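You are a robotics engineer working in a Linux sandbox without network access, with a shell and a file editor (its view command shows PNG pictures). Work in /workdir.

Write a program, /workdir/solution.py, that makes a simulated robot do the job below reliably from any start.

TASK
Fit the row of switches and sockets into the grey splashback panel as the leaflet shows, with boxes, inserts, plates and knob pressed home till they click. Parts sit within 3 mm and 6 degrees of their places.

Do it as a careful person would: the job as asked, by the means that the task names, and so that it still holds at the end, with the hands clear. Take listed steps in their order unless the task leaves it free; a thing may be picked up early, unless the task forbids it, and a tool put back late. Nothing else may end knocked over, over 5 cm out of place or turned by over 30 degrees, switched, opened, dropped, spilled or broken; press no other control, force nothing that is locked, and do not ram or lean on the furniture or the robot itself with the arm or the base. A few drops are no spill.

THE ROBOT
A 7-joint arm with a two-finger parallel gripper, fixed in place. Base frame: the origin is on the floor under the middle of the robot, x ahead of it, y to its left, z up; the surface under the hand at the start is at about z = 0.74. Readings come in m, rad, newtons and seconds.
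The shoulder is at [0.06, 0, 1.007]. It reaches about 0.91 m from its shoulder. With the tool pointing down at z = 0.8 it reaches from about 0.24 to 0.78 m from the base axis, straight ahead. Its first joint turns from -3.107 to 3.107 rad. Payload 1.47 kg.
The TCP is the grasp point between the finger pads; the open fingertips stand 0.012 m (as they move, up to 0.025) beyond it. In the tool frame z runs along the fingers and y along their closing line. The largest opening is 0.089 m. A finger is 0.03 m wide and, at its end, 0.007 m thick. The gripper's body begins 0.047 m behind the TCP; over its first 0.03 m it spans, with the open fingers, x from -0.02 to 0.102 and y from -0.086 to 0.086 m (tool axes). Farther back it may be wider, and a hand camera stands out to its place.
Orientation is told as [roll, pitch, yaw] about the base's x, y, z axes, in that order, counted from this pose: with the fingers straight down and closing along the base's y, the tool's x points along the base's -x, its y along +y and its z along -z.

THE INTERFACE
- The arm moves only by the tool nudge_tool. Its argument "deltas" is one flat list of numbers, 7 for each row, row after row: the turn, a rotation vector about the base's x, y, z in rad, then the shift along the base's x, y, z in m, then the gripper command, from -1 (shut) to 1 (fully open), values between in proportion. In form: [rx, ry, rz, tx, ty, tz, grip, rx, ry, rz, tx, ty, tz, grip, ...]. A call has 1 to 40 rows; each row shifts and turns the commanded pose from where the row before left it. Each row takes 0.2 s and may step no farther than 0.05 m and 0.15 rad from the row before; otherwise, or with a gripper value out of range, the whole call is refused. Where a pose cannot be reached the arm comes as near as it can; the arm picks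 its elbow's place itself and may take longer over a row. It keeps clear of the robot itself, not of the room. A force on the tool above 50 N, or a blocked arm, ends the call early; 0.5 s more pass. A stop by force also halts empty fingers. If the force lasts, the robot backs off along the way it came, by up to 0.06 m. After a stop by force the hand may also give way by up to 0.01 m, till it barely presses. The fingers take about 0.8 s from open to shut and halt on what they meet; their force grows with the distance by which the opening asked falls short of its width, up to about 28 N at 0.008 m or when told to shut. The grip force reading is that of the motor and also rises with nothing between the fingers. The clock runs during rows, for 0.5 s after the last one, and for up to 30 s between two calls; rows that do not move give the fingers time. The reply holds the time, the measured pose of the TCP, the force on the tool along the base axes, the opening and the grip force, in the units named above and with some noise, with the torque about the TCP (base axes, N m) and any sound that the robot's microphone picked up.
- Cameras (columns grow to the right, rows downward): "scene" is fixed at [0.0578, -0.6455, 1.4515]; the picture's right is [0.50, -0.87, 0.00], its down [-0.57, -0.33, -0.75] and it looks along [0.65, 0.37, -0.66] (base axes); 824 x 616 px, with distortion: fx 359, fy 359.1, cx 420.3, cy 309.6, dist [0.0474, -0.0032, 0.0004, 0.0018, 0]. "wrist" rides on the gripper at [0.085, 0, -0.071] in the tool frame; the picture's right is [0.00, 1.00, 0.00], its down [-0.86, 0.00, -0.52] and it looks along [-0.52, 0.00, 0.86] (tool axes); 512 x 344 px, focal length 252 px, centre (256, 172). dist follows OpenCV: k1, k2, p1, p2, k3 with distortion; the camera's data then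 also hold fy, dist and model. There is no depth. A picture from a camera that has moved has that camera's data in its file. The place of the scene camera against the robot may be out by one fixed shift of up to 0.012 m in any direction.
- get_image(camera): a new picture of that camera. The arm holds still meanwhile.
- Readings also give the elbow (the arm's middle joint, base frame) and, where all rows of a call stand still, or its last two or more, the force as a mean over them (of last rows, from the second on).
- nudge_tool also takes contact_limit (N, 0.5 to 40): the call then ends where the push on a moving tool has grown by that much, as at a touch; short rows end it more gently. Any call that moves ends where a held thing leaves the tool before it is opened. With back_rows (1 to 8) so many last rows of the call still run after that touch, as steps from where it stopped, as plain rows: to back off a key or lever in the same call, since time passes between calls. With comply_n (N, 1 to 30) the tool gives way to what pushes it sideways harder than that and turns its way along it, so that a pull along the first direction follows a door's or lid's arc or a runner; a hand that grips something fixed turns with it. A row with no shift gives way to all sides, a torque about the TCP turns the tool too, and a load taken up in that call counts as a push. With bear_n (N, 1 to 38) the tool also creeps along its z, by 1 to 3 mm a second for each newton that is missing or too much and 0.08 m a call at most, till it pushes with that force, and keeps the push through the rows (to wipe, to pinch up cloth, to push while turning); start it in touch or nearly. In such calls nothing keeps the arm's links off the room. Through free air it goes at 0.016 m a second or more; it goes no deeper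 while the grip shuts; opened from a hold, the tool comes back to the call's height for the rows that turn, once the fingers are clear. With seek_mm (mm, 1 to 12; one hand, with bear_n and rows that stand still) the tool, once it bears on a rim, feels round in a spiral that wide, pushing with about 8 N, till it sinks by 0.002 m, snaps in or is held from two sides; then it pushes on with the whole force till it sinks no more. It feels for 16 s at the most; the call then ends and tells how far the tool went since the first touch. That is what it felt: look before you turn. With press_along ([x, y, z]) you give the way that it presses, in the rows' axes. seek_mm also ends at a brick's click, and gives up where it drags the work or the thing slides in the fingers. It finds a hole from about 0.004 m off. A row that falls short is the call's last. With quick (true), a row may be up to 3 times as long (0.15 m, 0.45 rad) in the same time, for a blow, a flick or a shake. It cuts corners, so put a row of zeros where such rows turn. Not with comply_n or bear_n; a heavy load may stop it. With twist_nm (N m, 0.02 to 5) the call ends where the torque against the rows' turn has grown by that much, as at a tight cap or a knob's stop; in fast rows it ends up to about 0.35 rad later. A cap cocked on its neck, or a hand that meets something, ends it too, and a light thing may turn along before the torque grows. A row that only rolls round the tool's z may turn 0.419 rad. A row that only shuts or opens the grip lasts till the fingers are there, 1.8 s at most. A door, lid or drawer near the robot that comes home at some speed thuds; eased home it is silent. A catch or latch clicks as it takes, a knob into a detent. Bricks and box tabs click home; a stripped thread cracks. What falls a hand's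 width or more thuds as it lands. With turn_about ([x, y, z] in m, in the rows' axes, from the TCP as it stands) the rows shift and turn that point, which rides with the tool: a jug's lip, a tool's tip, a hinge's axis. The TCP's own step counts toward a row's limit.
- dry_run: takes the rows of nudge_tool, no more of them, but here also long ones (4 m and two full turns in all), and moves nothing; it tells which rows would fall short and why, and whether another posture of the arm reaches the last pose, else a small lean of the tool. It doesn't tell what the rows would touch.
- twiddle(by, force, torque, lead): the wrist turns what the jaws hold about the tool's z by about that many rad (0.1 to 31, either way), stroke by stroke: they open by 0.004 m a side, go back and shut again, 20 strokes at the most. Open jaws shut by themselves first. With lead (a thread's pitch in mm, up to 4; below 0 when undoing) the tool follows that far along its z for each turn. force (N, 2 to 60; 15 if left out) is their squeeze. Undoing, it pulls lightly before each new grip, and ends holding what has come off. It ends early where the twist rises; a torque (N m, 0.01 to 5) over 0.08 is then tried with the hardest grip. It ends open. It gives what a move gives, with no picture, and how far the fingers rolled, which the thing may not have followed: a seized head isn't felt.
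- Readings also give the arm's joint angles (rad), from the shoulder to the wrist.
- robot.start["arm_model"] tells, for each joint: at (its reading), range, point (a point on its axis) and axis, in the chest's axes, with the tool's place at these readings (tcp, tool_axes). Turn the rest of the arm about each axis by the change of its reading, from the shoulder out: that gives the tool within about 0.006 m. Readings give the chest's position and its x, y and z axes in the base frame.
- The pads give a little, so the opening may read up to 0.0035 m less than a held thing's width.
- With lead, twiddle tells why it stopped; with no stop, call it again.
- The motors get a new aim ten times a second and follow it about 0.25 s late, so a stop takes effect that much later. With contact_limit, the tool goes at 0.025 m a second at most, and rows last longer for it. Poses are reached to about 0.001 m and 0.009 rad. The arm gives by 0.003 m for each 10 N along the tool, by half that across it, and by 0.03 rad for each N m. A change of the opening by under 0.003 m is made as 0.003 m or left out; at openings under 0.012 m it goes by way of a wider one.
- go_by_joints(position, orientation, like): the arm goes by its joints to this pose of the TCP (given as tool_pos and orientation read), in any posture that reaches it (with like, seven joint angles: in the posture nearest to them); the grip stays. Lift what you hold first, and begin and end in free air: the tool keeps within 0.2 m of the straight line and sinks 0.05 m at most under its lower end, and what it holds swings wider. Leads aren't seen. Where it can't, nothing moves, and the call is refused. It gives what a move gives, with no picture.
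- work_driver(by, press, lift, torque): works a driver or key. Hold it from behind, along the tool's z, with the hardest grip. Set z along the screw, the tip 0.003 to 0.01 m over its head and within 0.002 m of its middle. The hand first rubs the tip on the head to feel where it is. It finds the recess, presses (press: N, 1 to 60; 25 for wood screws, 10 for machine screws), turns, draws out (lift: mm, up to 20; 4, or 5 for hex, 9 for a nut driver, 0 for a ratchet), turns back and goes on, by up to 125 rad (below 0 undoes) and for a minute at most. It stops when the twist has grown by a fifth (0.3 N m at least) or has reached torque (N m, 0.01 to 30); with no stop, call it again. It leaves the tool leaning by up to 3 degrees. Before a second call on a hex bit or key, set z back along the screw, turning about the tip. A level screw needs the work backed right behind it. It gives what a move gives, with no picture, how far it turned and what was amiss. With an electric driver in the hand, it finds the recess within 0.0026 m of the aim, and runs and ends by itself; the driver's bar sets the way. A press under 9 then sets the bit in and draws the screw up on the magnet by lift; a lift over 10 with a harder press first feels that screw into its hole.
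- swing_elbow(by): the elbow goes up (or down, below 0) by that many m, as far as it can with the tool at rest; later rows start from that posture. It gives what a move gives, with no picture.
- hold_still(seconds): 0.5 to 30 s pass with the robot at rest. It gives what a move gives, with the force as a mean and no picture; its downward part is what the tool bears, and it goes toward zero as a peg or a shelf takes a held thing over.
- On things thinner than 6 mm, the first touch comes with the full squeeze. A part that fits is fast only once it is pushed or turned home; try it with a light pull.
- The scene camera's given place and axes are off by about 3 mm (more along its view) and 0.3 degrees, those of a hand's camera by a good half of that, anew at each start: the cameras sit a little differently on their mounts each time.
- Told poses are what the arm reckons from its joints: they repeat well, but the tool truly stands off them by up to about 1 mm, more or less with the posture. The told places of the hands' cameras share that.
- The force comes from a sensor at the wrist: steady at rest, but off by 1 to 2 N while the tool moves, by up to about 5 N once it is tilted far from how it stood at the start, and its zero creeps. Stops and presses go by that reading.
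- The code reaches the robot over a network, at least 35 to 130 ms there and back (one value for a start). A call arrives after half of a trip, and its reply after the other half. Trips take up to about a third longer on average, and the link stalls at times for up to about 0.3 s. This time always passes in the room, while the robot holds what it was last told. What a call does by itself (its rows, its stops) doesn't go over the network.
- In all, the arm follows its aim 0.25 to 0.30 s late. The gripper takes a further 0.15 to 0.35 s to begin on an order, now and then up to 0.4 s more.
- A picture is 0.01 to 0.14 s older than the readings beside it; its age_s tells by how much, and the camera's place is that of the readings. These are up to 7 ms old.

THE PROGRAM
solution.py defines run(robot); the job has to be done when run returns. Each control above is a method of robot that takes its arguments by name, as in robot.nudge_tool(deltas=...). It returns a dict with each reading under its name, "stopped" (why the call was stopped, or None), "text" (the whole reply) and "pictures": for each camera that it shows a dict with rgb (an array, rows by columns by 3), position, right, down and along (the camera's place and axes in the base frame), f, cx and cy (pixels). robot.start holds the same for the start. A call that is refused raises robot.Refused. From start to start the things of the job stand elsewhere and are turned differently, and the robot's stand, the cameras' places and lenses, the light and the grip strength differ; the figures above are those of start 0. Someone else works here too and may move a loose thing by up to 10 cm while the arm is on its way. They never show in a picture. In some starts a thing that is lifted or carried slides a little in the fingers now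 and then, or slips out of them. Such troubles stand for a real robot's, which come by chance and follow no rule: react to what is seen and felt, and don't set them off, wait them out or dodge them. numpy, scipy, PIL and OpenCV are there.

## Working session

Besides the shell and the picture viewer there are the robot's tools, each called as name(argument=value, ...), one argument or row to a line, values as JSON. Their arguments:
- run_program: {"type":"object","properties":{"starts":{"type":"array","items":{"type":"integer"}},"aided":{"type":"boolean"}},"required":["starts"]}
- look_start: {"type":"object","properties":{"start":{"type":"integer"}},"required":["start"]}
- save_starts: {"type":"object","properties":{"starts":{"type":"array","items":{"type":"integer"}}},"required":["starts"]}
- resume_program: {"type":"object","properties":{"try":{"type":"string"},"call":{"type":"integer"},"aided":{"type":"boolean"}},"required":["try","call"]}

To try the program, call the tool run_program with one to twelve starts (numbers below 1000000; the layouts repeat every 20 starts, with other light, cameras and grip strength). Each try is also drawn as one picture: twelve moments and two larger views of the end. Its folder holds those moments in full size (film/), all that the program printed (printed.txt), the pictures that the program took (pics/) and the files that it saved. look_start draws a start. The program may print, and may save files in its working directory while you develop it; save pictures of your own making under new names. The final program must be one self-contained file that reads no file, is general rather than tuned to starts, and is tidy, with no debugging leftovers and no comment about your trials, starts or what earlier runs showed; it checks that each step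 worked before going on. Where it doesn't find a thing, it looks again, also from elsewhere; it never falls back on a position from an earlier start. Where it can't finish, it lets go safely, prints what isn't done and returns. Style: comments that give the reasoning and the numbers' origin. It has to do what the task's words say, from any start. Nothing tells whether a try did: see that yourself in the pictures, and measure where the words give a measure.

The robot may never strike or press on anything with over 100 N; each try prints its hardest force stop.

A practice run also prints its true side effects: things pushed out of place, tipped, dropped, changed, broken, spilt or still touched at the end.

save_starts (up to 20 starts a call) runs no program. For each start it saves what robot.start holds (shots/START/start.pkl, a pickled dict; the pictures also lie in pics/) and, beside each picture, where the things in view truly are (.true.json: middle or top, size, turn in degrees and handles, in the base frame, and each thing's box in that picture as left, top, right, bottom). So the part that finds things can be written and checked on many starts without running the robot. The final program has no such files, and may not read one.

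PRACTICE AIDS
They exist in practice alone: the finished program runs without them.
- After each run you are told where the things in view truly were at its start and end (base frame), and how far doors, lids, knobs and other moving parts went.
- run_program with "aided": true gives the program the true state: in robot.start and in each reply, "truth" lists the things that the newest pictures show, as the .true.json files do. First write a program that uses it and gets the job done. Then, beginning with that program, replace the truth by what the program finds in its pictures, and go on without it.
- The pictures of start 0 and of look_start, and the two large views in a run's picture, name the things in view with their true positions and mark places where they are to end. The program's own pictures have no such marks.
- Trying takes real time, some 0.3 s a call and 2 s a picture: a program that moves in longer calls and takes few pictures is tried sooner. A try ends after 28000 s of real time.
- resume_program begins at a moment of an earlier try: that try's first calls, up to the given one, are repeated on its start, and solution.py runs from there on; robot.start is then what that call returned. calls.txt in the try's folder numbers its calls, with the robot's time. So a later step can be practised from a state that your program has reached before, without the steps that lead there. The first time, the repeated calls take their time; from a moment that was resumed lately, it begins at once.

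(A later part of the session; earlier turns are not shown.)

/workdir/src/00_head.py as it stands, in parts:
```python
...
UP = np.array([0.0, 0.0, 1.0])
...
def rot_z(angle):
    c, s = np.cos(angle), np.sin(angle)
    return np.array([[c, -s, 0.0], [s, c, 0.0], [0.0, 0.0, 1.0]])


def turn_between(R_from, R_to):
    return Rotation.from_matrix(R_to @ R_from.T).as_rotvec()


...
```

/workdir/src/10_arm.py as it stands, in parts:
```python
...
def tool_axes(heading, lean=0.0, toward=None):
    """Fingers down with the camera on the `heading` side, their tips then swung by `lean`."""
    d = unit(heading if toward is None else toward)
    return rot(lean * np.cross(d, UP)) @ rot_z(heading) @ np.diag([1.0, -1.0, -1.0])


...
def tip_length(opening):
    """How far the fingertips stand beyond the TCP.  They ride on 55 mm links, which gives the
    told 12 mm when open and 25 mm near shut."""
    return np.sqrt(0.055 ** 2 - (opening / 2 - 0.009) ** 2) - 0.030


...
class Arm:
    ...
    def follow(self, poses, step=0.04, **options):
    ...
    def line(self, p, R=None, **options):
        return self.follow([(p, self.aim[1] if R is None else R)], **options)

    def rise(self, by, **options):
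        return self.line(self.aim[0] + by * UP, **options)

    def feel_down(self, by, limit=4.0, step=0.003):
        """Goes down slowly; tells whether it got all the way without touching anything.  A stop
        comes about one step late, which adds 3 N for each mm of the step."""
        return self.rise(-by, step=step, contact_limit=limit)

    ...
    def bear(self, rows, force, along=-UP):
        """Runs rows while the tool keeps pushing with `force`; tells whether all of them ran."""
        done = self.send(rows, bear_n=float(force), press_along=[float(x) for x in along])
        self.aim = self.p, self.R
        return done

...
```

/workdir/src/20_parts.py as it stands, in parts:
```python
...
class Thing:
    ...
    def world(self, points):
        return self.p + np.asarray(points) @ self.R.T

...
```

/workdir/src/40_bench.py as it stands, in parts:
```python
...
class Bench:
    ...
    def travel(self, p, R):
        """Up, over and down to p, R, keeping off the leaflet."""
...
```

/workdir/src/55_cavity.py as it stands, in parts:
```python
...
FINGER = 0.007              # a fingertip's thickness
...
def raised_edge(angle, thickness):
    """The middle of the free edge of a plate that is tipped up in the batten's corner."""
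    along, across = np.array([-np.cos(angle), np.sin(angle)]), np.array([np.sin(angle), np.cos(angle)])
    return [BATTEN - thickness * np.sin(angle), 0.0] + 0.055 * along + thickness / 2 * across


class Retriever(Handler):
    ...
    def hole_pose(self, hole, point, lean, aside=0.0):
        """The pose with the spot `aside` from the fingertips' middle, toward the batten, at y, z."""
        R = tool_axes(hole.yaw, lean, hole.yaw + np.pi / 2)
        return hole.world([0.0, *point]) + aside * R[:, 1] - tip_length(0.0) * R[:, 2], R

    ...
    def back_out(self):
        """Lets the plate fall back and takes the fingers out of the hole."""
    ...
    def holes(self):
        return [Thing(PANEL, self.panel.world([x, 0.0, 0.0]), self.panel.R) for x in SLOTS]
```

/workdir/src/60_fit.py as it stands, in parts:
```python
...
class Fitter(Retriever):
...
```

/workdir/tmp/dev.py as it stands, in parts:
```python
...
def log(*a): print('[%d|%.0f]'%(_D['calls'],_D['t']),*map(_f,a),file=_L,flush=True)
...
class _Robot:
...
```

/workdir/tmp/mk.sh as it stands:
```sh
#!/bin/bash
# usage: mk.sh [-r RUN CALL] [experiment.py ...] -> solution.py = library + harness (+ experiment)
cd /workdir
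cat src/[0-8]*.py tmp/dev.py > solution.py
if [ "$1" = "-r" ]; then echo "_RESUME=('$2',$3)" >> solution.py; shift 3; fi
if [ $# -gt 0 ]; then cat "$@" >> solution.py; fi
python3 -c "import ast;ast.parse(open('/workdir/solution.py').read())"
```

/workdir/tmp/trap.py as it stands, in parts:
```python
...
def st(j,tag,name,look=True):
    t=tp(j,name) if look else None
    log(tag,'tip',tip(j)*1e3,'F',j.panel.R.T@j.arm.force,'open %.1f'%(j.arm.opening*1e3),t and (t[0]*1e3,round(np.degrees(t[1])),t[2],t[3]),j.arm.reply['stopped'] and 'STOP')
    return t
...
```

```bash
cd /workdir && for d in runs/061*; do echo $d; grep -vE "survey|SNAP" $d/log.txt | cut -c1-170; done
```

```text
runs/061_start190
[24|40] panel [486.6 246.4 740. ] yaw -0.7866 mount [ 1.6  2.5 -1.4 -0.1  1.1 -0.2] gains [ 97.2 100.  109.6] 26s
[47|86]   under rocker plate 0.5449 0.3269 0.0081 [45.9  8.4  0. ] true-est [505.1  71.3   0.4] yaw -128.5 tilt 0
[55|102]   under socket plate 1.0000 0.6346 0.7209 [-14.8   8.3   0. ] true-est [-0.1  0.1  0.3] yaw 0.8 tilt 0
[63|118]   under socket plate 1.0000 0.7115 0.6505 [-12.8   8.5   0. ] true-est [0.1 0.6 0.3] yaw 0.6 tilt 0
[71|134]   under socket plate 1.0000 0.8077 0.7081 [-8.1  9.4  0. ] true-est [-0.4 -0.2  0.3] yaw -0.3 tilt 0
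[79|149]   under socket plate 1.0000 0.7692 0.8098 [-5.3 10.8  0. ] true-est [0.3 0.5 0.3] yaw -0.6 tilt 0
[87|164]   under socket plate 0.9767 0.8269 0.8213 [-4.4 10.9  0. ] true-est [ 0.2 -0.4  0.3] yaw -0.6 tilt 0
[95|178]   under socket plate 0.9524 0.8077 0.8085 [-4.4 11.3  0. ] true-est [ 0.2 -0.7  0.3] yaw -0.3 tilt 0
[103|192]   under socket plate 0.9524 0.8077 0.8618 [-2.2 11.6  0. ] true-est [ 0.  -0.3  0.3] yaw 0.4 tilt 0
[111|206]   under socket plate 0.9767 0.8269 0.8727 [-1.2 12.   0. ] true-est [-0.3  0.   0.3] yaw 0.0 tilt 0
[119|221]   under socket plate 1.0000 0.7885 0.8555 [-0.6 12.6  0. ] true-est [-0.1  0.1  0.3] yaw 0.3 tilt 0
[127|235]   under socket plate 1.0000 0.7885 0.8507 [-1.6 12.3  0. ] true-est [ 0.1 -0.3  0.3] yaw 0.0 tilt 0
[135|249]   under socket plate 1.0000 0.7500 0.8705 [-1.7 13.   0. ] true-est [-0.5 -0.2  0.3] yaw -0.3 tilt 0
[143|263]   under socket plate 1.0000 0.7885 0.8582 [-1.4 12.5  0. ] true-est [-0.1 -0.5  0.3] yaw -0.3 tilt 0
[151|278]   under socket plate 1.0000 0.7500 0.8489 [-1.3 13.3  0. ] true-est [-0.2  0.1  0.3] yaw -0.5 tilt 0
[159|292]   under socket plate 1.0000 0.7692 0.8772 [-0.2 12.6  0. ] true-est [ 0.2 -0.6  0.3] yaw 0.3 tilt 0
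[167|306]   under socket plate 1.0000 0.7692 0.8464 [-2. 13.  0.] true-est [-0.1 -0.3  0.3] yaw 0.2 tilt 0
[175|320]   under socket plate 0.9762 0.8077 0.8638 [-1.6 12.1  0. ] true-est [ 0.1 -0.   0.3] yaw 0.4 tilt 0
[183|335]   under socket plate 1.0000 0.8077 0.8534 [-1.1 12.2  0. ] true-est [-0.3 -0.2  0.3] yaw -0.2 tilt 0
[191|349]   under socket plate 1.0000 0.7692 0.8467 [-1.4 12.7  0. ] true-est [-0.  -0.7  0.3] yaw 0.2 tilt 0
[199|362]   under socket plate 0.9762 0.8077 0.8432 [-1.5 12.4  0. ] true-est [ 0.  -0.4  0.3] yaw -0.2 tilt 0
[207|377]   under socket plate 0.9756 0.7885 0.8768 [-0.5 12.4  0. ] true-est [-0.2  0.3  0.3] yaw -0.1 tilt 0
[215|391]   under socket plate 1.0000 0.7885 0.8540 [ 0.  12.5  0. ] true-est [0.7 0.2 0.3] yaw -0.0 tilt 0
[223|405]   under socket plate 1.0000 0.7692 0.8425 [-0.7 12.9  0. ] true-est [-0.  -0.2  0.3] yaw 0.3 tilt 0
[231|419]   under socket plate 1.0000 0.7308 0.8432 [-1.4 13.7  0. ] true-est [-0.  -0.3  0.3] yaw -0.2 tilt 0
[239|433]   under socket plate 0.9756 0.7885 0.8407 [-1.8 12.7  0. ] true-est [-0.3  0.   0.3] yaw 0.2 tilt 0
[247|447]   under socket plate 0.9697 0.6346 0.7805 [-0.9 17.6  0. ] true-est [ 0.1 -0.7  0.3] yaw -0.2 tilt 0
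[254|462]    arc 0 [-9.1  9.4] 0.8822 [ -2.7 -16.7   8.1]
[255|464]    arc 18 [-5.8 22.5] 2.1143 [ -1.8 -18.1   3.2]
[256|466]    arc 38 [ 2.9 43.6] 0.6117 [  0.5 -17.   11.8]
[257|468]    arc 49 [12.2 51.9] 0.6846 [ 1.8 -1.6  2. ]
[258|469] opened tip [-34.9   7.7  48.7] F [ 1.5 -0.9  2.7] open 14.0 None None
[261|474] released tip [-36.1  11.7  47.1] F [ 0.3 -0.3 -0.4] open 26.0 None None
[266|479] closed tip [-36.   14.7  35.4] F [0.5 0.4 3.1] open 15.2 (array([-35.5,  19.1,  28. ]), 0, 61, [0.74, 0.795]) None
[266|479] ATTEMPT pinched
[267|482] drawn tip [-36.7 -25.   93.2] F [ 0.  -0.1 -0.4] open 15.2 None None
[273|493] out tip [-328.7   61.4   20.8] F [ 0.1 -0.3 -0.3] open 27.2 (array([-343.2,   84.5,    8. ]), 33, 0, [0.74, 0.755]) None
[279|503]   under rocker plate 0.1800 0.9615 0.1573 [-2.   6.2  0. ] 
[281|505]   under rocker plate 0.2885 0.4423 0.1146 [30.6 -3.6  0. ] 
[283|508]   under rocker plate 0.3846 0.4423 0.1568 [-35.6   1.7   0. ] 
[285|510]   under rocker plate 0.5135 0.7115 0.0734 [-11.7   1.9   0. ] true-est [349.8  77.8   0.4] yaw 78.1 tilt 0
[285|510] RESULT [('socket plate', array([-342.9,   84.3,    0. ]), 1.0)]
runs/061_start193
[20|34] panel [ 517.  -168.9  739.1] yaw -1.5717 mount [ 1.3  1.5 -2.   3.5 -0.3 -0.9] gains [ 96.5 100.   99.1] 23s
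[43|83]   under socket plate 0.2558 0.8269 0.1090 [ 7.6 -2.9  0. ] 
[45|85]   under socket plate 0.3750 0.7692 0.2662 [9.1 8.7 0. ] 
[47|88]   under socket plate 1.0000 0.8654 0.7721 [7.5 2.  0. ] true-est [0.1 1.  1.2] yaw 0.5 tilt 0
[55|104]   under socket plate 1.0000 0.8462 0.6581 [ 0.3 11.2  0. ] true-est [0.2 1.8 1.2] yaw 0.3 tilt 0
[63|119]   under socket plate 1.0000 0.7885 0.6336 [-0.2 12.4  0. ] true-est [0.8 1.6 1.2] yaw -0.2 tilt 0
[71|134]   under socket plate 1.0000 0.7885 0.6263 [-0.5 12.1  0. ] true-est [0.  0.9 1.2] yaw 0.3 tilt 0
[79|148]   under socket plate 1.0000 0.8077 0.6629 [-0.9 12.   0. ] true-est [0.5 1.  1.2] yaw 0.1 tilt 0
[87|164]   under socket plate 1.0000 0.8077 0.6508 [-0.9 11.4  0. ] true-est [0.5 1.6 1.2] yaw 0.0 tilt 0
[95|178]   under socket plate 1.0000 0.8077 0.6680 [ 0.2 11.7  0. ] true-est [0.4 1.3 1.2] yaw -0.0 tilt 0
[103|194]   under socket plate 1.0000 0.8269 0.6595 [ 0.5 11.6  0. ] true-est [1.  1.4 1.2] yaw 0.0 tilt 0
[111|208]   under socket plate 1.0000 0.8077 0.6380 [-1.  11.7  0. ] true-est [0.6 1.3 1.2] yaw -0.1 tilt 0
[119|223]   under socket plate 0.9750 0.7692 0.6843 [-0.9 12.5  0. ] true-est [0.5 1.4 1.2] yaw 0.4 tilt 0
[127|239]   under socket plate 0.9375 0.6154 0.6702 [-0.8 18.1  0. ] true-est [0.4 0.9 1.2] yaw 0.6 tilt 0
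[134|254]    arc 0 [-9.1  8.7] 0.9904 [ -2.7 -15.8   8.3]
[135|257]    arc 18 [-5.9 20.3] 2.3173 [ -1.6 -17.4   2.5]
[136|258] STOPPED nudge_tool stopped in row 6: the force on the tool passed its limit at 58 N (the readings are from after the stop); the commanded pose is now the measur
[136|258] ATTEMPT failed
[141|267]   under socket plate 1.0000 0.6346 0.6138 [-1.1 17.3  0. ] true-est [0.7 1.7 1.2] yaw -0.3 tilt 0
[148|282]    arc 0 [-8.6  9.5] 0.4311 [ -3.2 -16.    8.3]
[149|285]    arc 18 [-5.7 21.2] 2.4077 [ -1.8 -17.6   2.7]
[150|286] STOPPED nudge_tool stopped in row 6: the force on the tool passed its limit at 72 N (the readings are from after the stop); the commanded pose is now the measur
[150|286] ATTEMPT failed
[157|298]   under socket plate 0.9615 0.5962 0.6198 [-0.7 18.7  0. ] true-est [0.3 1.3 1.2] yaw 0.2 tilt 0
[164|313]    arc 0 [-9.1  8.8] 0.9413 [ -2.6 -15.7   8.3]
[165|316]    arc 18 [-6.4 20. ] 1.9410 [ -1.7 -17.7   2.3]
[166|317] STOPPED nudge_tool stopped in row 6: the force on the tool passed its limit at 74 N (the readings are from after the stop); the commanded pose is now the measur
[166|317] ATTEMPT failed
[173|329]   under socket plate 0.9688 0.6154 0.5879 [-3.7 17.8  0. ] true-est [0.2 1.2 1.2] yaw 0.6 tilt 0
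[181|344]   under socket plate 1.0000 0.6154 0.5880 [-3.5 18.1  0. ] true-est [1.1 0.9 1.2] yaw -0.0 tilt 0
[189|359]   under socket plate 0.9688 0.6154 0.5967 [-3.2 18.   0. ] true-est [0.8 1.  1.2] yaw 0.2 tilt 0
[197|374]   under socket plate 0.9688 0.6154 0.6083 [-2.8 18.2  0. ] true-est [0.4 0.8 1.2] yaw 0.7 tilt 0
[204|389]    arc 0 [-8.9  9. ] 0.7241 [ -3.1 -17.    8.7]
[205|392]    arc 18 [-5.8 21.5] 2.3255 [ -1.2 -17.6   2.7]
[206|393] STOPPED nudge_tool stopped in row 6: the force on the tool passed its limit at 80 N (the readings are from after the stop); the commanded pose is now the measur
[206|393] ATTEMPT failed
[211|402]   under socket plate 1.0000 0.6346 0.6538 [-0.9 15.8  0. ] true-est [0.5 1.2 1.2] yaw -0.2 tilt 0
[219|418]   under socket plate 1.0000 0.6346 0.6259 [-0.7 16.6  0. ] true-est [0.3 1.4 1.2] yaw 0.5 tilt 0
[226|433]    arc 0 [-8.7  9.3] 0.4768 [ -2.7 -17.2  10.2]
[227|436]    arc 18 [-6. 21.] 2.1943 [ -1.  -17.    2.1]
[228|437] STOPPED nudge_tool stopped in row 6: the force on the tool passed its limit at 143 N (the readings are from after the stop); the commanded pose is now the measu
[228|437] ATTEMPT failed
[233|446]   under socket plate 0.4375 0.6154 0.0905 [13.1 -2.6  0. ] 
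[235|448]   under rocker plate 0.3939 0.6346 0.0580 [-12.7   3.8   0. ] 
[235|448] RESULT []
runs/061_start194
[22|35] panel [380.4 350.7 739.5] yaw -0.7872 mount [-1.7 -0.3  1.7 -0.1 -1.5  0.1] gains [ 98.8 100.   97.5] 22s
[45|83]   under dimmer plate 0.9800 0.9615 0.4111 [-5.3  1.8  0. ] true-est [-1.9  0.8  0.2] yaw 0.2 tilt 0
[53|98]   under dimmer plate 1.0000 0.9615 0.5290 [-4.5  6.   0. ] true-est [-1.9  1.5  0.2] yaw -0.1 tilt 0
runs/061_start198
[20|32] panel [618.4 -19.8 740.1] yaw -1.5682 mount [ 1.1 -1.3 -1.7  0.   2.4  0.3] gains [ 98.6 100.   99.9] 21s
[43|79]   under rocker plate 0.3846 0.4231 0.0141 [31.7 -3.5  0. ] 
[45|82]   under socket plate 0.3636 0.8462 0.3293 [5.1 8.9 0. ] 
[47|84]   under dimmer plate 0.9615 0.5962 0.6635 [14.1 -8.6  0. ] true-est [ 0.6 -0.9 -0.4] yaw -0.4 tilt 0
[55|100]   under dimmer plate 1.0000 0.8077 0.5891 [-0.7 11.6  0. ] true-est [ 0.4 -0.1 -0.4] yaw -0.7 tilt 0
[63|114]   under dimmer plate 0.9091 0.6346 0.5058 [-0.2 17.5  0. ] true-est [-0.1  1.  -0.4] yaw -0.2 tilt 0
[70|129]    arc 0 [-9.6  6. ] 1.6230 [ -1.2 -15.1   7.7]
[71|132]    arc 18 [-7.8 15.8] 0.5060 [  0.7 -21.6   5.1]
[72|133]    arc 38 [ 4.  42.6] 0.6757 [ -0.2 -15.   11.4]
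[73|135]    arc 49 [11.8 49.5] 0.2049 [ 0.4 -2.   3.4]
[74|136] opened tip [36.1  6.5 46.9] F [ 0.4 -2.1  4.2] open 14.1 None None
[77|140] released tip [35.9 15.4 48. ] F [ 0.2 -0.  -0.1] open 25.9 None None
[82|145] closed tip [35.1 16.4 34.5] F [0.  0.6 3.1] open 12.6 (array([36.2, 20.5, 26.9]), 0, 61, [0.74, 0.794]) None
[82|145] ATTEMPT pinched
[83|149] drawn tip [ 34.5 -22.5  91.5] F [ 0.2  0.1 -0.2] open 12.6 None None
[89|159] out tip [284.3  -2.1  21. ] F [0.3 0.2 0. ] open 25.2 (array([295.2,  24.8,   5.9]), -22, 0, [0.74, 0.752]) None
[95|169]   under socket plate 0.3526 0.4231 0.2357 [-37.   -0.2   0. ] 
[97|171]   under socket plate 0.5938 0.6154 0.0338 [-15.7   7.9   0. ] true-est [133.6  87.1   0.2] yaw -53.8 tilt 0
[97|171] RESULT [('dimmer plate', array([295.4,  24.9,   0. ]), 1.0)]
```

```bash
cd /workdir && grep SNAP runs/061_start193/log.txt runs/061_start190/log.txt runs/061_start198/log.txt; cat > tmp/e25.py <<'E'
def run(robot):
    j=Fitter(_Robot(robot)); arm=j.arm; P=j.panel; N='socket plate'; T=0.0153; hole=j.holes()[2]
    def on_edge(a): return j.hole_pose(hole, raised_edge(a,T), 0.73*a-0.14, FINGER)
    def inward(a): return hole.R@[0.0,np.cos(a),-np.sin(a)]
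    j.travel(*j.hole_pose(hole,(0.0,0.08),-0.14))
    arm.follow([j.hole_pose(hole,(-0.013,0.04),-0.14),j.hole_pose(hole,(-0.021,0.024),-0.14)],step=0.012)
    for y,step in((-0.021,0.003),(-0.0165,0.001)): arm.line(*j.hole_pose(hole,(y,T-0.0045),-0.14),step=step,contact_limit=4.0)
    arm.feel_down(0.006,step=0.001); st(j,'start',N)
    def arc(first,last,n,F):
        A=np.radians(np.linspace(first,last,n+1)); ps=[on_edge(a) for a in A]
        arm.bear([np.r_[turn_between(a[1],b[1]),b[0]-a[0]] for a,b in zip(ps,ps[1:])],F,inward(max(A.mean()-0.1,0))); return st(j,'arc %d'%last,N)
    def wig(a,F,amp=0.003):
        s=np.r_[0,0,0,hole.R[:,0]*amp/2]
        arm.bear([s]*2+[-s]*4+[s]*2,F,inward(np.radians(a)-0.1)); return st(j,'  wig',N)
    arc(0,0,4,7); arc(0,18,9,7); arc(18,23,4,6); wig(23,6)
    for a in range(23,45,4):
        arc(a,a+4,3,6); t=wig(a+4,6)
        if t[2]<5: break
    j.back_out()
E
tmp/mk.sh -r 061_start193 128 tmp/trap.py tmp/e25.py
```

```text
runs/061_start193/log.txt:[128|242] SNAP 128 tip_up
runs/061_start193/log.txt:[142|270] SNAP 142 tip_up
runs/061_start193/log.txt:[158|301] SNAP 158 tip_up
runs/061_start193/log.txt:[198|376] SNAP 198 tip_up
runs/061_start193/log.txt:[220|420] SNAP 220 tip_up
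runs/061_start190/log.txt:[248|450] SNAP 248 tip_up
runs/061_start198/log.txt:[64|117] SNAP 64 tip_up
```

resume_program(
  try="061_start193",
  call=128,
  aided=true,
)

```text
start 193: the program ran to its end; ended at 272 s after 24 calls; force stops 0; side effects: none; picture: runs/062_start193/film.png
truly, at the start (base frame, m): cover frame middle [0.383, -0.13, 0.746], turned -97.0 degrees; flush box middle [0.632, -0.026, 0.758], turned -3.0 degrees; flush box middle [0.364, 0.11, 0.758], turned -17.0 degrees; flush box middle [0.507, 0.099, 0.758], turned -102.0 degrees; flush box middle [0.498, 0.195, 0.758], turned 4.0 degrees; red light switch insert middle [0.474, -0.429, 0.758], turned -3.0 degrees; blue dimmer insert middle [0.622, -0.433, 0.766], turned 14.0 degrees; black socket insert middle [0.364, -0.49, 0.758], turned -94.0 degrees; green aerial insert middle [0.362, -0.668, 0.758], turned -25.0 degrees; rocker plate middle [0.458, -0.621, 0.748], turned -84.0 degrees; dimmer plate middle [0.627, -0.202, 0.746], turned -6.0 degrees; socket plate middle [0.52, -0.212, 0.748], turned 108.0 degrees; aerial plate middle [0.443, 0.315, 0.748], turned -38.0 degrees; dimmer knob middle [0.671, -0.531, 0.747], turned -117.0 degrees
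truly, at the end (base frame, m): cover frame middle [0.383, -0.13, 0.746], turned -97.0 degrees; flush box middle [0.632, -0.026, 0.758], turned -3.0 degrees; flush box middle [0.364, 0.11, 0.758], turned -17.0 degrees; flush box middle [0.507, 0.099, 0.758], turned -102.0 degrees; flush box middle [0.498, 0.195, 0.758], turned 4.0 degrees; red light switch insert middle [0.474, -0.429, 0.758], turned -3.0 degrees; blue dimmer insert middle [0.622, -0.433, 0.766], turned 14.0 degrees; black socket insert middle [0.364, -0.49, 0.758], turned -94.0 degrees; green aerial insert middle [0.362, -0.668, 0.758], turned -25.0 degrees; rocker plate middle [0.458, -0.621, 0.748], turned -84.0 degrees; dimmer plate middle [0.627, -0.202, 0.746], turned -6.0 degrees; socket plate middle [0.537, -0.205, 0.748], turned 90.0 degrees; aerial plate middle [0.443, 0.315, 0.748], turned -38.0 degrees; dimmer knob middle [0.671, -0.531, 0.747], turned -117.0 degrees; leaflet middle [0.815, -0.093, 0.873], turned -93.0 degrees
```

```bash
cd /workdir && tmp/L
```

```text
[134|253] start tip [ 35.  -16.6   9.6] F [ 0.  -0.2  0.5] open 0.0 (array([35.1, 19. ,  8.9]), 1, 0, [0.74, 0.755]) STOP
[136|255] arc 0 tip [ 35.5 -15.9  10. ] F [-1.7 -6.9  3.6] open 0.0 (array([35.1, 20. ,  8.9]), 0, 0, [0.74, 0.756]) None
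[138|257] arc 18 tip [ 35.9 -13.1  22. ] F [ -0.8 -10.    1.6] open 0.0 (array([35.1, 19. , 14.9]), 0, 14, [0.74, 0.769]) None
[140|259] arc 23 tip [ 35.7 -11.6  27.4] F [-0.6 -7.1  1.9] open 0.0 (array([35.1, 19. , 17.9]), 0, 21, [0.74, 0.774]) None
[142|261]   wig tip [ 35.1 -11.2  28. ] F [-0.8 -5.9  2.4] open 0.0 (array([35.1, 19. , 17.9]), 0, 22, [0.74, 0.775]) None
[144|263] arc 27 tip [35.5 -9.9 30.8] F [-1.3 -7.   2.8] open 0.0 (array([35.1, 19. , 19.9]), 0, 26, [0.74, 0.778]) None
[146|265]   wig tip [35.4 -9.7 32.1] F [-1.5 -6.   3.2] open 0.0 (array([35.1, 19. , 19.9]), 0, 27, [0.74, 0.779]) None
[148|267] arc 31 tip [35.3 -5.8 34.6] F [ 0.1  0.  -0.2] open 0.0 (array([36.1, 20. ,  8.9]), 0, 0, [0.74, 0.755]) None
[150|269]   wig tip [35.3  8.  28. ] F [-0.1  0.2 -0.1] open 0.0 (array([36.1, 20. ,  8.9]), 0, 0, [0.74, 0.755]) None
```

```bash
cd /workdir && cat > tmp/e26.py <<'E'
def run(robot):
    j=Fitter(_Robot(robot)); arm=j.arm; P=j.panel; N='socket plate'; T=0.0153; hole=j.holes()[2]
    def on_edge(a,l): return j.hole_pose(hole, raised_edge(a,T), l, 0.005)
    def inward(a): return hole.R@[0.0,np.cos(a),-np.sin(a)]
    def start():
        j.travel(*j.hole_pose(hole,(0.0,0.08),-0.14))
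        arm.follow([j.hole_pose(hole,(-0.013,0.04),-0.14),j.hole_pose(hole,(-0.021,0.024),-0.14)],step=0.012)
        for y,step in((-0.021,0.003),(-0.0165,0.001)): arm.line(*j.hole_pose(hole,(y,T-0.0045),-0.14),step=step,contact_limit=4.0)
        arm.feel_down(0.006,step=0.001); st(j,'start',N)
    def arc(a,b,n,F):
        A=np.radians(np.linspace(a,b,n+1)); ps=[on_edge(*x) for x in A]
        arm.bear([np.r_[turn_between(p[1],q[1]),q[0]-p[0]] for p,q in zip(ps,ps[1:])],F,inward(max(A[:,0].mean()-0.1,0))); return st(j,'arc %s'%(b,),N)
    for path in ([(18,0),(24,-4),(28,-8),(32,-12),(36,-16),(40,-20),(45,-20),(45,-10),(45,-4),(45,2),(45,10),(45,25)],):
        start(); arc((0,-8),(0,-8),4,7); last=(0,-8)
        for p in path:
            t=arc(last,p,9 if last[0]==0 else 4,6); last=p
            if t[2]<5: break
        j.back_out()
E
tmp/mk.sh -r 061_start193 128 tmp/trap.py tmp/e26.py
```

```text
(no output)
```

resume_program(
  try="061_start193",
  call=128,
  aided=true,
)

```text
start 193: the program ran to its end; ended at 265 s after 18 calls; force stops 0; side effects: none; picture: runs/063_start193/film.png
truly, at the start (base frame, m): cover frame middle [0.383, -0.13, 0.746], turned -97.0 degrees; flush box middle [0.632, -0.026, 0.758], turned -3.0 degrees; flush box middle [0.364, 0.11, 0.758], turned -17.0 degrees; flush box middle [0.507, 0.099, 0.758], turned -102.0 degrees; flush box middle [0.498, 0.195, 0.758], turned 4.0 degrees; red light switch insert middle [0.474, -0.429, 0.758], turned -3.0 degrees; blue dimmer insert middle [0.622, -0.433, 0.766], turned 14.0 degrees; black socket insert middle [0.364, -0.49, 0.758], turned -94.0 degrees; green aerial insert middle [0.362, -0.668, 0.758], turned -25.0 degrees; rocker plate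 middle [0.458, -0.621, 0.748], turned -84.0 degrees; dimmer plate middle [0.627, -0.202, 0.746], turned -6.0 degrees; socket plate middle [0.52, -0.212, 0.748], turned 108.0 degrees; aerial plate middle [0.443, 0.315, 0.748], turned -38.0 degrees; dimmer knob middle [0.671, -0.531, 0.747], turned -117.0 degrees
truly, at the end (base frame, m): cover frame middle [0.383, -0.13, 0.746], turned -97.0 degrees; flush box middle [0.632, -0.026, 0.758], turned -3.0 degrees; flush box middle [0.364, 0.11, 0.758], turned -17.0 degrees; flush box middle [0.507, 0.099, 0.758], turned -102.0 degrees; flush box middle [0.498, 0.195, 0.758], turned 4.0 degrees; red light switch insert middle [0.474, -0.429, 0.758], turned -3.0 degrees; blue dimmer insert middle [0.622, -0.433, 0.766], turned 14.0 degrees; black socket insert middle [0.364, -0.49, 0.758], turned -94.0 degrees; green aerial insert middle [0.362, -0.668, 0.758], turned -25.0 degrees; rocker plate middle [0.458, -0.621, 0.748], turned -84.0 degrees; dimmer plate middle [0.627, -0.202, 0.746], turned -6.0 degrees; socket plate middle [0.537, -0.204, 0.748], turned 90.0 degrees; aerial plate middle [0.443, 0.315, 0.748], turned -38.0 degrees; dimmer knob middle [0.671, -0.531, 0.747], turned -117.0 degrees; leaflet middle [0.815, -0.093, 0.873], turned -93.0 degrees
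```

```bash
cd /workdir && tmp/L
```

```text
[134|253] start tip [ 35.  -16.6   9.6] F [ 0.  -0.2  0.5] open 0.0 (array([35.1, 19. ,  8.9]), 1, 0, [0.74, 0.755]) STOP
[136|255] arc (0, -8) tip [ 35.5 -15.9  10. ] F [-1.9 -7.1  3.5] open 0.0 (array([35.1, 20. ,  8.9]), 0, 0, [0.74, 0.756]) None
[138|257] arc (18, 0) tip [ 35.7 -13.4  23.3] F [-1. -7.  1.] open 0.0 (array([35.1, 19. , 15.9]), 0, 15, [0.74, 0.769]) None
[140|259] arc (24, -4) tip [ 35.4 -11.7  30.7] F [ 0.1 -5.3  1.7] open 0.0 (array([35.1, 19. , 18.9]), 0, 23, [0.741, 0.776]) None
[142|260] arc (28, -8) tip [ 35.8 -10.5  34.9] F [ 0.2 -2.1 -0.8] open 0.0 (array([35.1, 19. , 12.9]), 0, 9, [0.74, 0.764]) None
[144|262] arc (32, -12) tip [35.2  0.8 33.7] F [-0.   0.4 -0.2] open 0.0 (array([35.1, 20. ,  8.9]), 0, 0, [0.74, 0.755]) None
```

```bash
cd /workdir && cat > tmp/e27.py <<'E'
def run(robot):
    j=Fitter(_Robot(robot)); arm=j.arm; P=j.panel; N='socket plate'; T=0.0153; hole=j.holes()[2]
    def on_edge(a,l): return j.hole_pose(hole, raised_edge(a,T), l, 0.005)
    def inward(a): return hole.R@[0.0,np.cos(a),-np.sin(a)]
    def start():
        j.travel(*j.hole_pose(hole,(0.0,0.08),-0.14))
        arm.follow([j.hole_pose(hole,(-0.013,0.04),-0.14),j.hole_pose(hole,(-0.021,0.024),-0.14)],step=0.012)
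        for y,step in((-0.021,0.003),(-0.0165,0.001)): arm.line(*j.hole_pose(hole,(y,T-0.0045),-0.14),step=step,contact_limit=4.0)
        arm.feel_down(0.006,step=0.001); st(j,'start',N)
    def arc(a,b,n,F):
        A=np.radians(np.linspace(a,b,n+1)); ps=[on_edge(*x) for x in A]
        arm.bear([np.r_[turn_between(p[1],q[1]),q[0]-p[0]] for p,q in zip(ps,ps[1:])],F,inward(max(A[:,0].mean()-0.1,0))); return st(j,'arc %d %d'%tuple(b),N)
    for F in (10,):
        start(); arc((0,-8),(0,-8),4,F); last=(0,-8)
        for a in [18,*np.arange(20,46,1.5)]:
            p=(a,0.6*a-8)
            t=arc(last,p,9 if last[0]==0 else 3,F); last=p
            if t[2]<5: break
        j.back_out()
E
tmp/mk.sh -r 061_start193 128 tmp/trap.py tmp/e27.py
```

```text
(no output)
```

resume_program(
  try="061_start193",
  call=128,
  aided=true,
)

```text
start 193: the program ran to its end; ended at 271 s after 26 calls; force stops 1, the hardest at 50 N; side effects: none; picture: runs/064_start193/film.png
truly, at the start (base frame, m): cover frame middle [0.383, -0.13, 0.746], turned -97.0 degrees; flush box middle [0.632, -0.026, 0.758], turned -3.0 degrees; flush box middle [0.364, 0.11, 0.758], turned -17.0 degrees; flush box middle [0.507, 0.099, 0.758], turned -102.0 degrees; flush box middle [0.498, 0.195, 0.758], turned 4.0 degrees; red light switch insert middle [0.474, -0.429, 0.758], turned -3.0 degrees; blue dimmer insert middle [0.622, -0.433, 0.766], turned 14.0 degrees; black socket insert middle [0.364, -0.49, 0.758], turned -94.0 degrees; green aerial insert middle [0.362, -0.668, 0.758], turned -25.0 degrees; rocker plate middle [0.458, -0.621, 0.748], turned -84.0 degrees; dimmer plate middle [0.627, -0.202, 0.746], turned -6.0 degrees; socket plate middle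 [0.52, -0.212, 0.748], turned 108.0 degrees; aerial plate middle [0.443, 0.315, 0.748], turned -38.0 degrees; dimmer knob middle [0.671, -0.531, 0.747], turned -117.0 degrees
truly, at the end (base frame, m): cover frame middle [0.383, -0.13, 0.746], turned -97.0 degrees; flush box middle [0.632, -0.026, 0.758], turned -3.0 degrees; flush box middle [0.364, 0.11, 0.758], turned -17.0 degrees; flush box middle [0.507, 0.099, 0.758], turned -102.0 degrees; flush box middle [0.498, 0.195, 0.758], turned 4.0 degrees; red light switch insert middle [0.474, -0.429, 0.758], turned -3.0 degrees; blue dimmer insert middle [0.622, -0.433, 0.766], turned 14.0 degrees; black socket insert middle [0.364, -0.49, 0.758], turned -94.0 degrees; green aerial insert middle [0.362, -0.668, 0.758], turned -25.0 degrees; rocker plate middle [0.458, -0.621, 0.748], turned -84.0 degrees; dimmer plate middle [0.627, -0.202, 0.746], turned -6.0 degrees; socket plate middle [0.536, -0.202, 0.748], turned 88.0 degrees; aerial plate middle [0.443, 0.315, 0.748], turned -38.0 degrees; dimmer knob middle [0.671, -0.531, 0.747], turned -117.0 degrees; leaflet middle [0.815, -0.093, 0.873], turned -93.0 degrees
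```

```bash
cd /workdir && tmp/L; tmp/Z 12
```

```text
[134|253] start tip [ 35.8 -16.9   9.6] F [-0.2 -0.   0.5] open 0.0 (array([35.1, 19. ,  8.9]), 1, 0, [0.74, 0.755]) STOP
[136|255] arc 0 -8 tip [ 35.6 -15.8  10.1] F [ -1.5 -11.9   6.2] open 0.0 (array([35.1, 20. ,  8.9]), 0, 0, [0.74, 0.756]) None
[138|258] arc 18 2 tip [ 35.9 -13.2  22.3] F [ -1.3 -11.4   1.9] open 0.0 (array([35.1, 19. , 15.9]), 0, 14, [0.74, 0.769]) None
[140|259] arc 20 4 tip [ 35.5 -12.6  24.2] F [ -0.3 -10.3   2.3] open 0.0 (array([35.1, 19. , 16.9]), 0, 17, [0.74, 0.771]) None
[142|260] arc 21 4 tip [ 35.8 -11.9  25.8] F [ -0.2 -10.2   2.2] open 0.0 (array([35.1, 19. , 16.9]), 0, 18, [0.74, 0.772]) None
[144|262] arc 23 5 tip [ 35.9 -11.4  27.6] F [ -0.6 -10.8   2.7] open 0.0 (array([35.1, 19. , 17.9]), 0, 21, [0.74, 0.774]) None
[146|263] arc 24 6 tip [ 36.  -10.9  29.7] F [ -0.9 -10.    3.2] open 0.0 (array([35.1, 19. , 18.9]), 0, 23, [0.74, 0.776]) None
[148|265] arc 26 7 tip [ 35.9 -10.1  30.7] F [ -0.8 -10.2   3.4] open 0.0 (array([35.1, 19. , 19.9]), 0, 25, [0.74, 0.777]) None
[150|266] arc 27 8 tip [36.1 -9.3 32.3] F [-0.9 -9.1  3.8] open 0.0 (array([35.1, 19. , 20.9]), 0, 28, [0.74, 0.779]) None
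[151|268] STOPPED nudge_tool stopped in row 3: the force on the tool passed its limit at 50 N (the readings are from after the stop); the commanded pose is now the measured one
[152|268] arc 29 9 tip [37.6 -9.  33.5] F [0.2 0.5 0.5] open 2.7 (array([33.1, 19. ,  8.9]), -2, 0, [0.74, 0.755]) STOP
```

View /workdir/tmp/m.png

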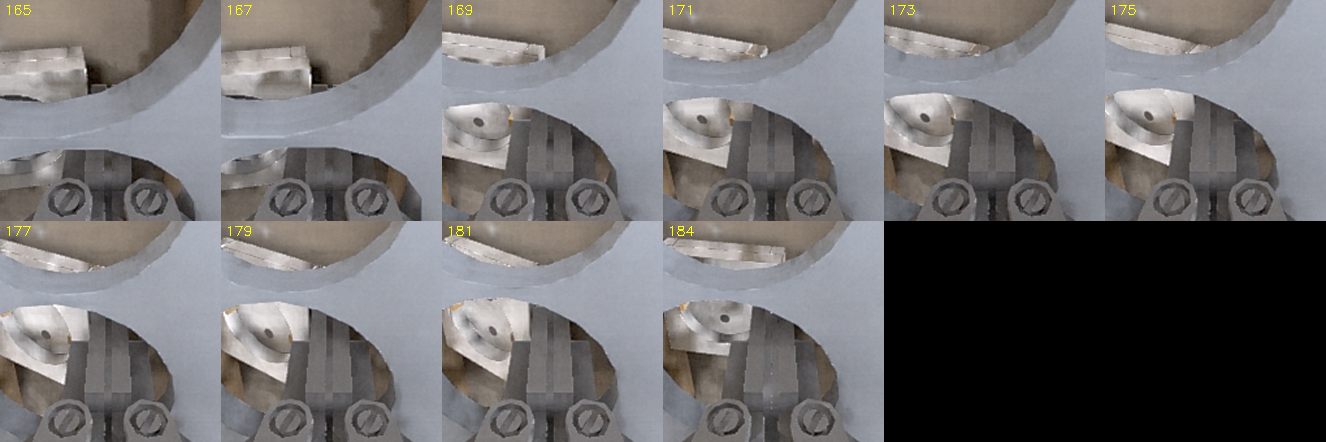

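```bash
cd /workdir && cat > tmp/e28.py <<'E'
def trial(j,hole,N,T,F,lean,yaw=0.0,dx=0.0,angles=(18,22,25,27,29,31,33,35,38,42),h0=0.0045,n=3):
    arm=j.arm
    def pose(pt,l,aside=0.0,w=1.0):
        p,R=j.hole_pose(hole,pt,l,aside); t=p+tip_length(0)*R[:,2]; R2=rot_z(yaw*w)@R
        return t+dx*hole.R[:,0]-0.015*abs(np.sin(yaw*w))*hole.R[:,1]-tip_length(0)*R2[:,2],R2
    def on_edge(a): return pose(raised_edge(np.radians(a),T),np.radians(lean(a)),0.005,min(a/18,1))
    def inward(a): return hole.R@[0.0,np.cos(a),-np.sin(a)]
    j.travel(*pose((0.0,0.08),-0.14,w=0))
    arm.follow([pose((-0.013,0.04),-0.14,w=0),pose((-0.021,0.024),-0.14,w=0)],step=0.012)
    for y,step in((-0.021,0.003),(-0.0165,0.001)): arm.line(*pose((y,T-h0),-0.14,w=0),step=step,contact_limit=4.0)
    arm.feel_down(0.006,step=0.001); st(j,'start',N); last=0
    for a in (0,*angles):
        A=np.linspace(last,a,(9 if a==18 else 4 if a==0 else n)+1); ps=[on_edge(x) for x in A]
        ok=arm.bear([np.r_[turn_between(p[1],q[1]),q[0]-p[0]] for p,q in zip(ps,ps[1:])],F,inward(max(np.radians(A.mean())-0.1,0))); last=a
        if not ok: log(arm.reply['text'][:900].replace('\n',' / '))
        if a<22: continue
        t=st(j,'arc %d %d'%(a,lean(a)),N)
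        if t[2]<5: break
    j.back_out()
E
cat > tmp/e29.py <<'E'
def run(robot):
    j=Fitter(_Robot(robot)); hole=j.holes()[2]; N='socket plate'; T=0.0153
    log('low psi'); trial(j,hole,N,T,10,lambda a:min(-8+a*0.4,17-a))
    log('yawed tool'); trial(j,hole,N,T,10,lambda a:0.5*a-8,yaw=0.12)
E
tmp/mk.sh -r 061_start193 128 tmp/trap.py tmp/e28.py tmp/e29.py; python3 -c "import mujoco" 
```

```text
(no output)
```

resume_program(
  try="061_start193",
  call=128,
  aided=true,
)

```text
start 193: the program ran to its end; ended at 292 s after 44 calls; force stops 1, the hardest at 50 N; side effects: none; picture: runs/065_start193/film.png
truly, at the start (base frame, m): cover frame middle [0.383, -0.13, 0.746], turned -97.0 degrees; flush box middle [0.632, -0.026, 0.758], turned -3.0 degrees; flush box middle [0.364, 0.11, 0.758], turned -17.0 degrees; flush box middle [0.507, 0.099, 0.758], turned -102.0 degrees; flush box middle [0.498, 0.195, 0.758], turned 4.0 degrees; red light switch insert middle [0.474, -0.429, 0.758], turned -3.0 degrees; blue dimmer insert middle [0.622, -0.433, 0.766], turned 14.0 degrees; black socket insert middle [0.364, -0.49, 0.758], turned -94.0 degrees; green aerial insert middle [0.362, -0.668, 0.758], turned -25.0 degrees; rocker plate middle [0.458, -0.621, 0.748], turned -84.0 degrees; dimmer plate middle [0.627, -0.202, 0.746], turned -6.0 degrees; socket plate middle [0.52, -0.212, 0.748], turned 108.0 degrees; aerial plate middle [0.443, 0.315, 0.748], turned -38.0 degrees; dimmer knob middle [0.671, -0.531, 0.747], turned -117.0 degrees
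truly, at the end (base frame, m): cover frame middle [0.383, -0.13, 0.746], turned -97.0 degrees; flush box middle [0.632, -0.026, 0.758], turned -3.0 degrees; flush box middle [0.364, 0.11, 0.758], turned -17.0 degrees; flush box middle [0.507, 0.099, 0.758], turned -102.0 degrees; flush box middle [0.498, 0.195, 0.758], turned 4.0 degrees; red light switch insert middle [0.474, -0.429, 0.758], turned -3.0 degrees; blue dimmer insert middle [0.622, -0.433, 0.766], turned 14.0 degrees; black socket insert middle [0.364, -0.49, 0.758], turned -94.0 degrees; green aerial insert middle [0.362, -0.668, 0.758], turned -25.0 degrees; rocker plate middle [0.458, -0.621, 0.748], turned -84.0 degrees; dimmer plate middle [0.627, -0.202, 0.746], turned -6.0 degrees; socket plate middle [0.527, -0.212, 0.748], turned 95.0 degrees; aerial plate middle [0.443, 0.315, 0.748], turned -38.0 degrees; dimmer knob middle [0.671, -0.531, 0.747], turned -117.0 degrees; leaflet middle [0.815, -0.093, 0.873], turned -93.0 degrees
```

```bash
cd /workdir && tmp/L "" . 900
```

```text
[128|0] low psi
[134|253] start tip [ 35.  -16.6   9.6] F [ 0.  -0.2  0.5] open 0.0 (array([35.1, 19. ,  8.9]), 1, 0, [0.74, 0.755]) STOP
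[138|258] arc 22 -5 tip [ 35.8 -11.8  27.7] F [-0.8 -9.2  2.6] open 0.0 (array([35.1, 19. , 17.9]), 0, 20, [0.74, 0.773]) None
[140|260] arc 25 -8 tip [ 36.1 -10.6  32.2] F [-1.1 -8.4  3.5] open 0.0 (array([36.1, 19. , 19.9]), 0, 25, [0.74, 0.777]) None
[142|261] arc 27 -10 tip [36.  -9.9 33.7] F [ 0.4 -8.3  3.7] open 0.0 (array([36.1, 19. , 19.9]), 0, 27, [0.74, 0.779]) None
[144|263] arc 29 -12 tip [36.1 -8.8 35.8] F [ 0.  -7.7  3.8] open 0.0 (array([36.1, 20. , 20.9]), 0, 29, [0.74, 0.78]) None
[146|264] arc 31 -14 tip [36.2 -9.  37.7] F [-0.5 -9.4  4.9] open 0.0 (array([36.1, 20. , 21.9]), 0, 31, [0.74, 0.782]) None
[148|266] arc 33 -16 tip [36.4 -7.9 40. ] F [-0.7 -8.8  5.6] open 0.0 (array([36.1, 20. , 22.9]), 0, 34, [0.74, 0.783]) None
[150|267] arc 35 -18 tip [36.3 -6.1 42.2] F [-0.5 -6.2  5.2] open 0.0 (array([36.1, 21. , 23.9]), 0, 37, [0.74, 0.785]) None
[152|268] arc 38 -21 tip [36.1 -4.8 44.5] F [-0.5 -5.9  5.1] open 0.0 (array([36.1, 21. , 23.9]), 0, 40, [0.74, 0.787]) None
[154|270] arc 42 -25 tip [36.2 -1.6 47.7] F [-0.8 -5.7  5.1] open 0.0 (array([36.1, 22. , 25.9]), 0, 45, [0.74, 0.789]) None
[156|273] yawed tool
[162|281] start tip [ 36.3 -15.9  10.1] F [ 0.1  0.  -0.2] open 0.0 (array([36.1, 19. ,  8.9]), 0, 0, [0.74, 0.755]) STOP
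[166|286] arc 22 3 tip [ 37.  -12.4  27.8] F [  0.6 -10.7   2.9] open 0.0 (array([36.1, 19. , 17.9]), 0, 20, [0.74, 0.774]) None
[168|288] arc 25 4 tip [ 37.3 -11.1  31.4] F [ 0.  -9.8  3.6] open 0.0 (array([36.1, 19. , 19.9]), 0, 25, [0.74, 0.778]) None
[169|290] STOPPED nudge_tool stopped in row 3: the force on the tool passed its limit at 50 N (the readings are from after the stop); the commanded pose is now the measured one
[169|290] t: 289.5 / tool_pos: [0.5038, -0.2065, 0.797] / orientation: [-0.089, -0.002, 1.688] / contact_force: [0.3, 0.5, 0.5] / wrist_torque: [-0.06, 0.04, 0.0] / opening: 0.0027 / finger_force: 1.2 / joint angles: [-0.302, 0.297, -0.145, 2.232, 0.173, 0.548, 0.871] / elbow: [0.1871, -0.047, 1.2721] / joints allow a turn about the tool's z of: [2.793, -4.712] / chest position: [-0.0002, 0.0001, 1.0071] / chest axes: [[1.0, 0.0, 0.0], [0.0, 1.0, 0.0], [0.0, 0.0, 1.0]] / stops so far: 1, the hardest at 50 N / stopped in row 3: the force on the tool passed its limit at 50 N (the readings are from after the stop); the commanded pose is now the measured one
[170|290] arc 27 5 tip [ 37.3 -11.   33.5] F [-0.5  0.3  0.5] open 2.7 (array([43.1, 10. ,  8.9]), 5, 0, [0.74, 0.755]) STOP
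```

```bash
cd /workdir && cat > tmp/e30.py <<'E'
def run(robot):
    j=Fitter(_Robot(robot)); arm=j.arm; hole=j.holes()[2]; N='socket plate'
    def go(start,shift,F,head=np.pi/2,turn=0.0):
        log('--',start,shift,F,head)
        j.travel(hole.world([*start,0.075+tip_length(0.0)]),tool_axes(hole.yaw+head))
        arm.feel_down(0.065,step=0.005) and arm.feel_down(0.005); st(j,' touch',N,False)
        shift=np.array(shift); n=int(np.linalg.norm(shift)/0.003)+2
        arm.bear([np.zeros(6)]*2+[np.r_[turn*UP,hole.R[:,:2]@shift]/n]*n,F); st(j,' dragged',N)
        arm.rise(0.065,step=0.02)
    st(j,'start',N)
    go((0,0.014),(0,-0.010),4)
    go((0,0.0),(0,0.008),4)
    go((0,0.0),(0,0.008),10)
    go((0,-0.008),(0,0.008),4,0.0)
    go((0,-0.008),(0.006,0.0),4,0.0)
E
tmp/mk.sh -r 061_start193 128 tmp/trap.py tmp/e30.py
```

```text
(no output)
```

resume_program(
  try="061_start193",
  call=128,
  aided=true,
)

```text
start 193: the program ran to its end; ended at 286 s after 26 calls; force stops 0; side effects: none; picture: runs/066_start193/film.png
truly, at the start (base frame, m): cover frame middle [0.383, -0.13, 0.746], turned -97.0 degrees; flush box middle [0.632, -0.026, 0.758], turned -3.0 degrees; flush box middle [0.364, 0.11, 0.758], turned -17.0 degrees; flush box middle [0.507, 0.099, 0.758], turned -102.0 degrees; flush box middle [0.498, 0.195, 0.758], turned 4.0 degrees; red light switch insert middle [0.474, -0.429, 0.758], turned -3.0 degrees; blue dimmer insert middle [0.622, -0.433, 0.766], turned 14.0 degrees; black socket insert middle [0.364, -0.49, 0.758], turned -94.0 degrees; green aerial insert middle [0.362, -0.668, 0.758], turned -25.0 degrees; rocker plate middle [0.458, -0.621, 0.748], turned -84.0 degrees; dimmer plate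 middle [0.627, -0.202, 0.746], turned -6.0 degrees; socket plate middle [0.52, -0.212, 0.748], turned 108.0 degrees; aerial plate middle [0.443, 0.315, 0.748], turned -38.0 degrees; dimmer knob middle [0.671, -0.531, 0.747], turned -117.0 degrees
truly, at the end (base frame, m): cover frame middle [0.383, -0.13, 0.746], turned -97.0 degrees; flush box middle [0.632, -0.026, 0.758], turned -3.0 degrees; flush box middle [0.364, 0.11, 0.758], turned -17.0 degrees; flush box middle [0.507, 0.099, 0.758], turned -102.0 degrees; flush box middle [0.498, 0.195, 0.758], turned 4.0 degrees; red light switch insert middle [0.474, -0.429, 0.758], turned -3.0 degrees; blue dimmer insert middle [0.622, -0.433, 0.766], turned 14.0 degrees; black socket insert middle [0.364, -0.49, 0.758], turned -94.0 degrees; green aerial insert middle [0.362, -0.668, 0.758], turned -25.0 degrees; rocker plate middle [0.458, -0.621, 0.748], turned -84.0 degrees; dimmer plate middle [0.627, -0.202, 0.746], turned -6.0 degrees; socket plate middle [0.537, -0.208, 0.748], turned 90.0 degrees; aerial plate middle [0.443, 0.315, 0.748], turned -38.0 degrees; dimmer knob middle [0.671, -0.531, 0.747], turned -117.0 degrees; leaflet middle [0.815, -0.093, 0.873], turned -93.0 degrees
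```

```bash
cd /workdir && tmp/L
```

```text
[129|0] start tip [ 35.8 -59.4  65.1] F [-0.2  0.4  0. ] open 0.0 (array([35.1, 19. ,  8.9]), 1, 0, [0.74, 0.755]) None
[129|0] -- (0, 0.014) (0, -0.01) 4 1.5708
[131|247]  touch tip [36.3 13.7 15.4] F [0.2 0.1 0.8] open 0.0 None STOP
[133|249]  dragged tip [36.1  6.4 15.4] F [-0.   1.7  4.4] open 0.0 (array([35.1, 12. ,  8.9]), 1, 0, [0.74, 0.755]) None
[134|251] -- (0, 0.0) (0, 0.008) 4 1.5708
[136|256]  touch tip [36.   0.1 15.5] F [0.1 0.  0.6] open 0.0 None STOP
[138|257]  dragged tip [36.7  7.2 15.3] F [ 0.2 -1.5  4.5] open 0.0 (array([35.1, 19. ,  8.9]), 1, 0, [0.74, 0.755]) None
[139|259] -- (0, 0.0) (0, 0.008) 10 1.5708
[141|264]  touch tip [35.9  0.9 15.4] F [-0.3  0.4  0.5] open 0.0 None STOP
[143|266]  dragged tip [37.1  6.3 15.2] F [-0.9 -6.8 10.1] open 0.0 (array([35.1, 20. ,  8.9]), 0, 0, [0.74, 0.755]) None
[144|267] -- (0, -0.008) (0, 0.008) 4 0.0000
[146|274]  touch tip [35.5 -8.3 15.6] F [ 0.1 -0.3  0.7] open 0.0 None STOP
[148|276]  dragged tip [36.4 -1.6 15.3] F [ 0.5 -2.3  3.8] open 0.0 (array([35.1, 20. ,  8.9]), 0, 0, [0.74, 0.755]) None
[149|278] -- (0, -0.008) (0.006, 0.0) 4 0.0000
[151|283]  touch tip [35.2 -7.  15.5] F [-0.1 -0.1  0.6] open 0.0 None STOP
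[153|284]  dragged tip [39.2 -6.7 15.3] F [-2.6 -1.3  4.4] open 0.0 (array([39.1, 20. ,  8.9]), 0, 0, [0.74, 0.755]) None
```

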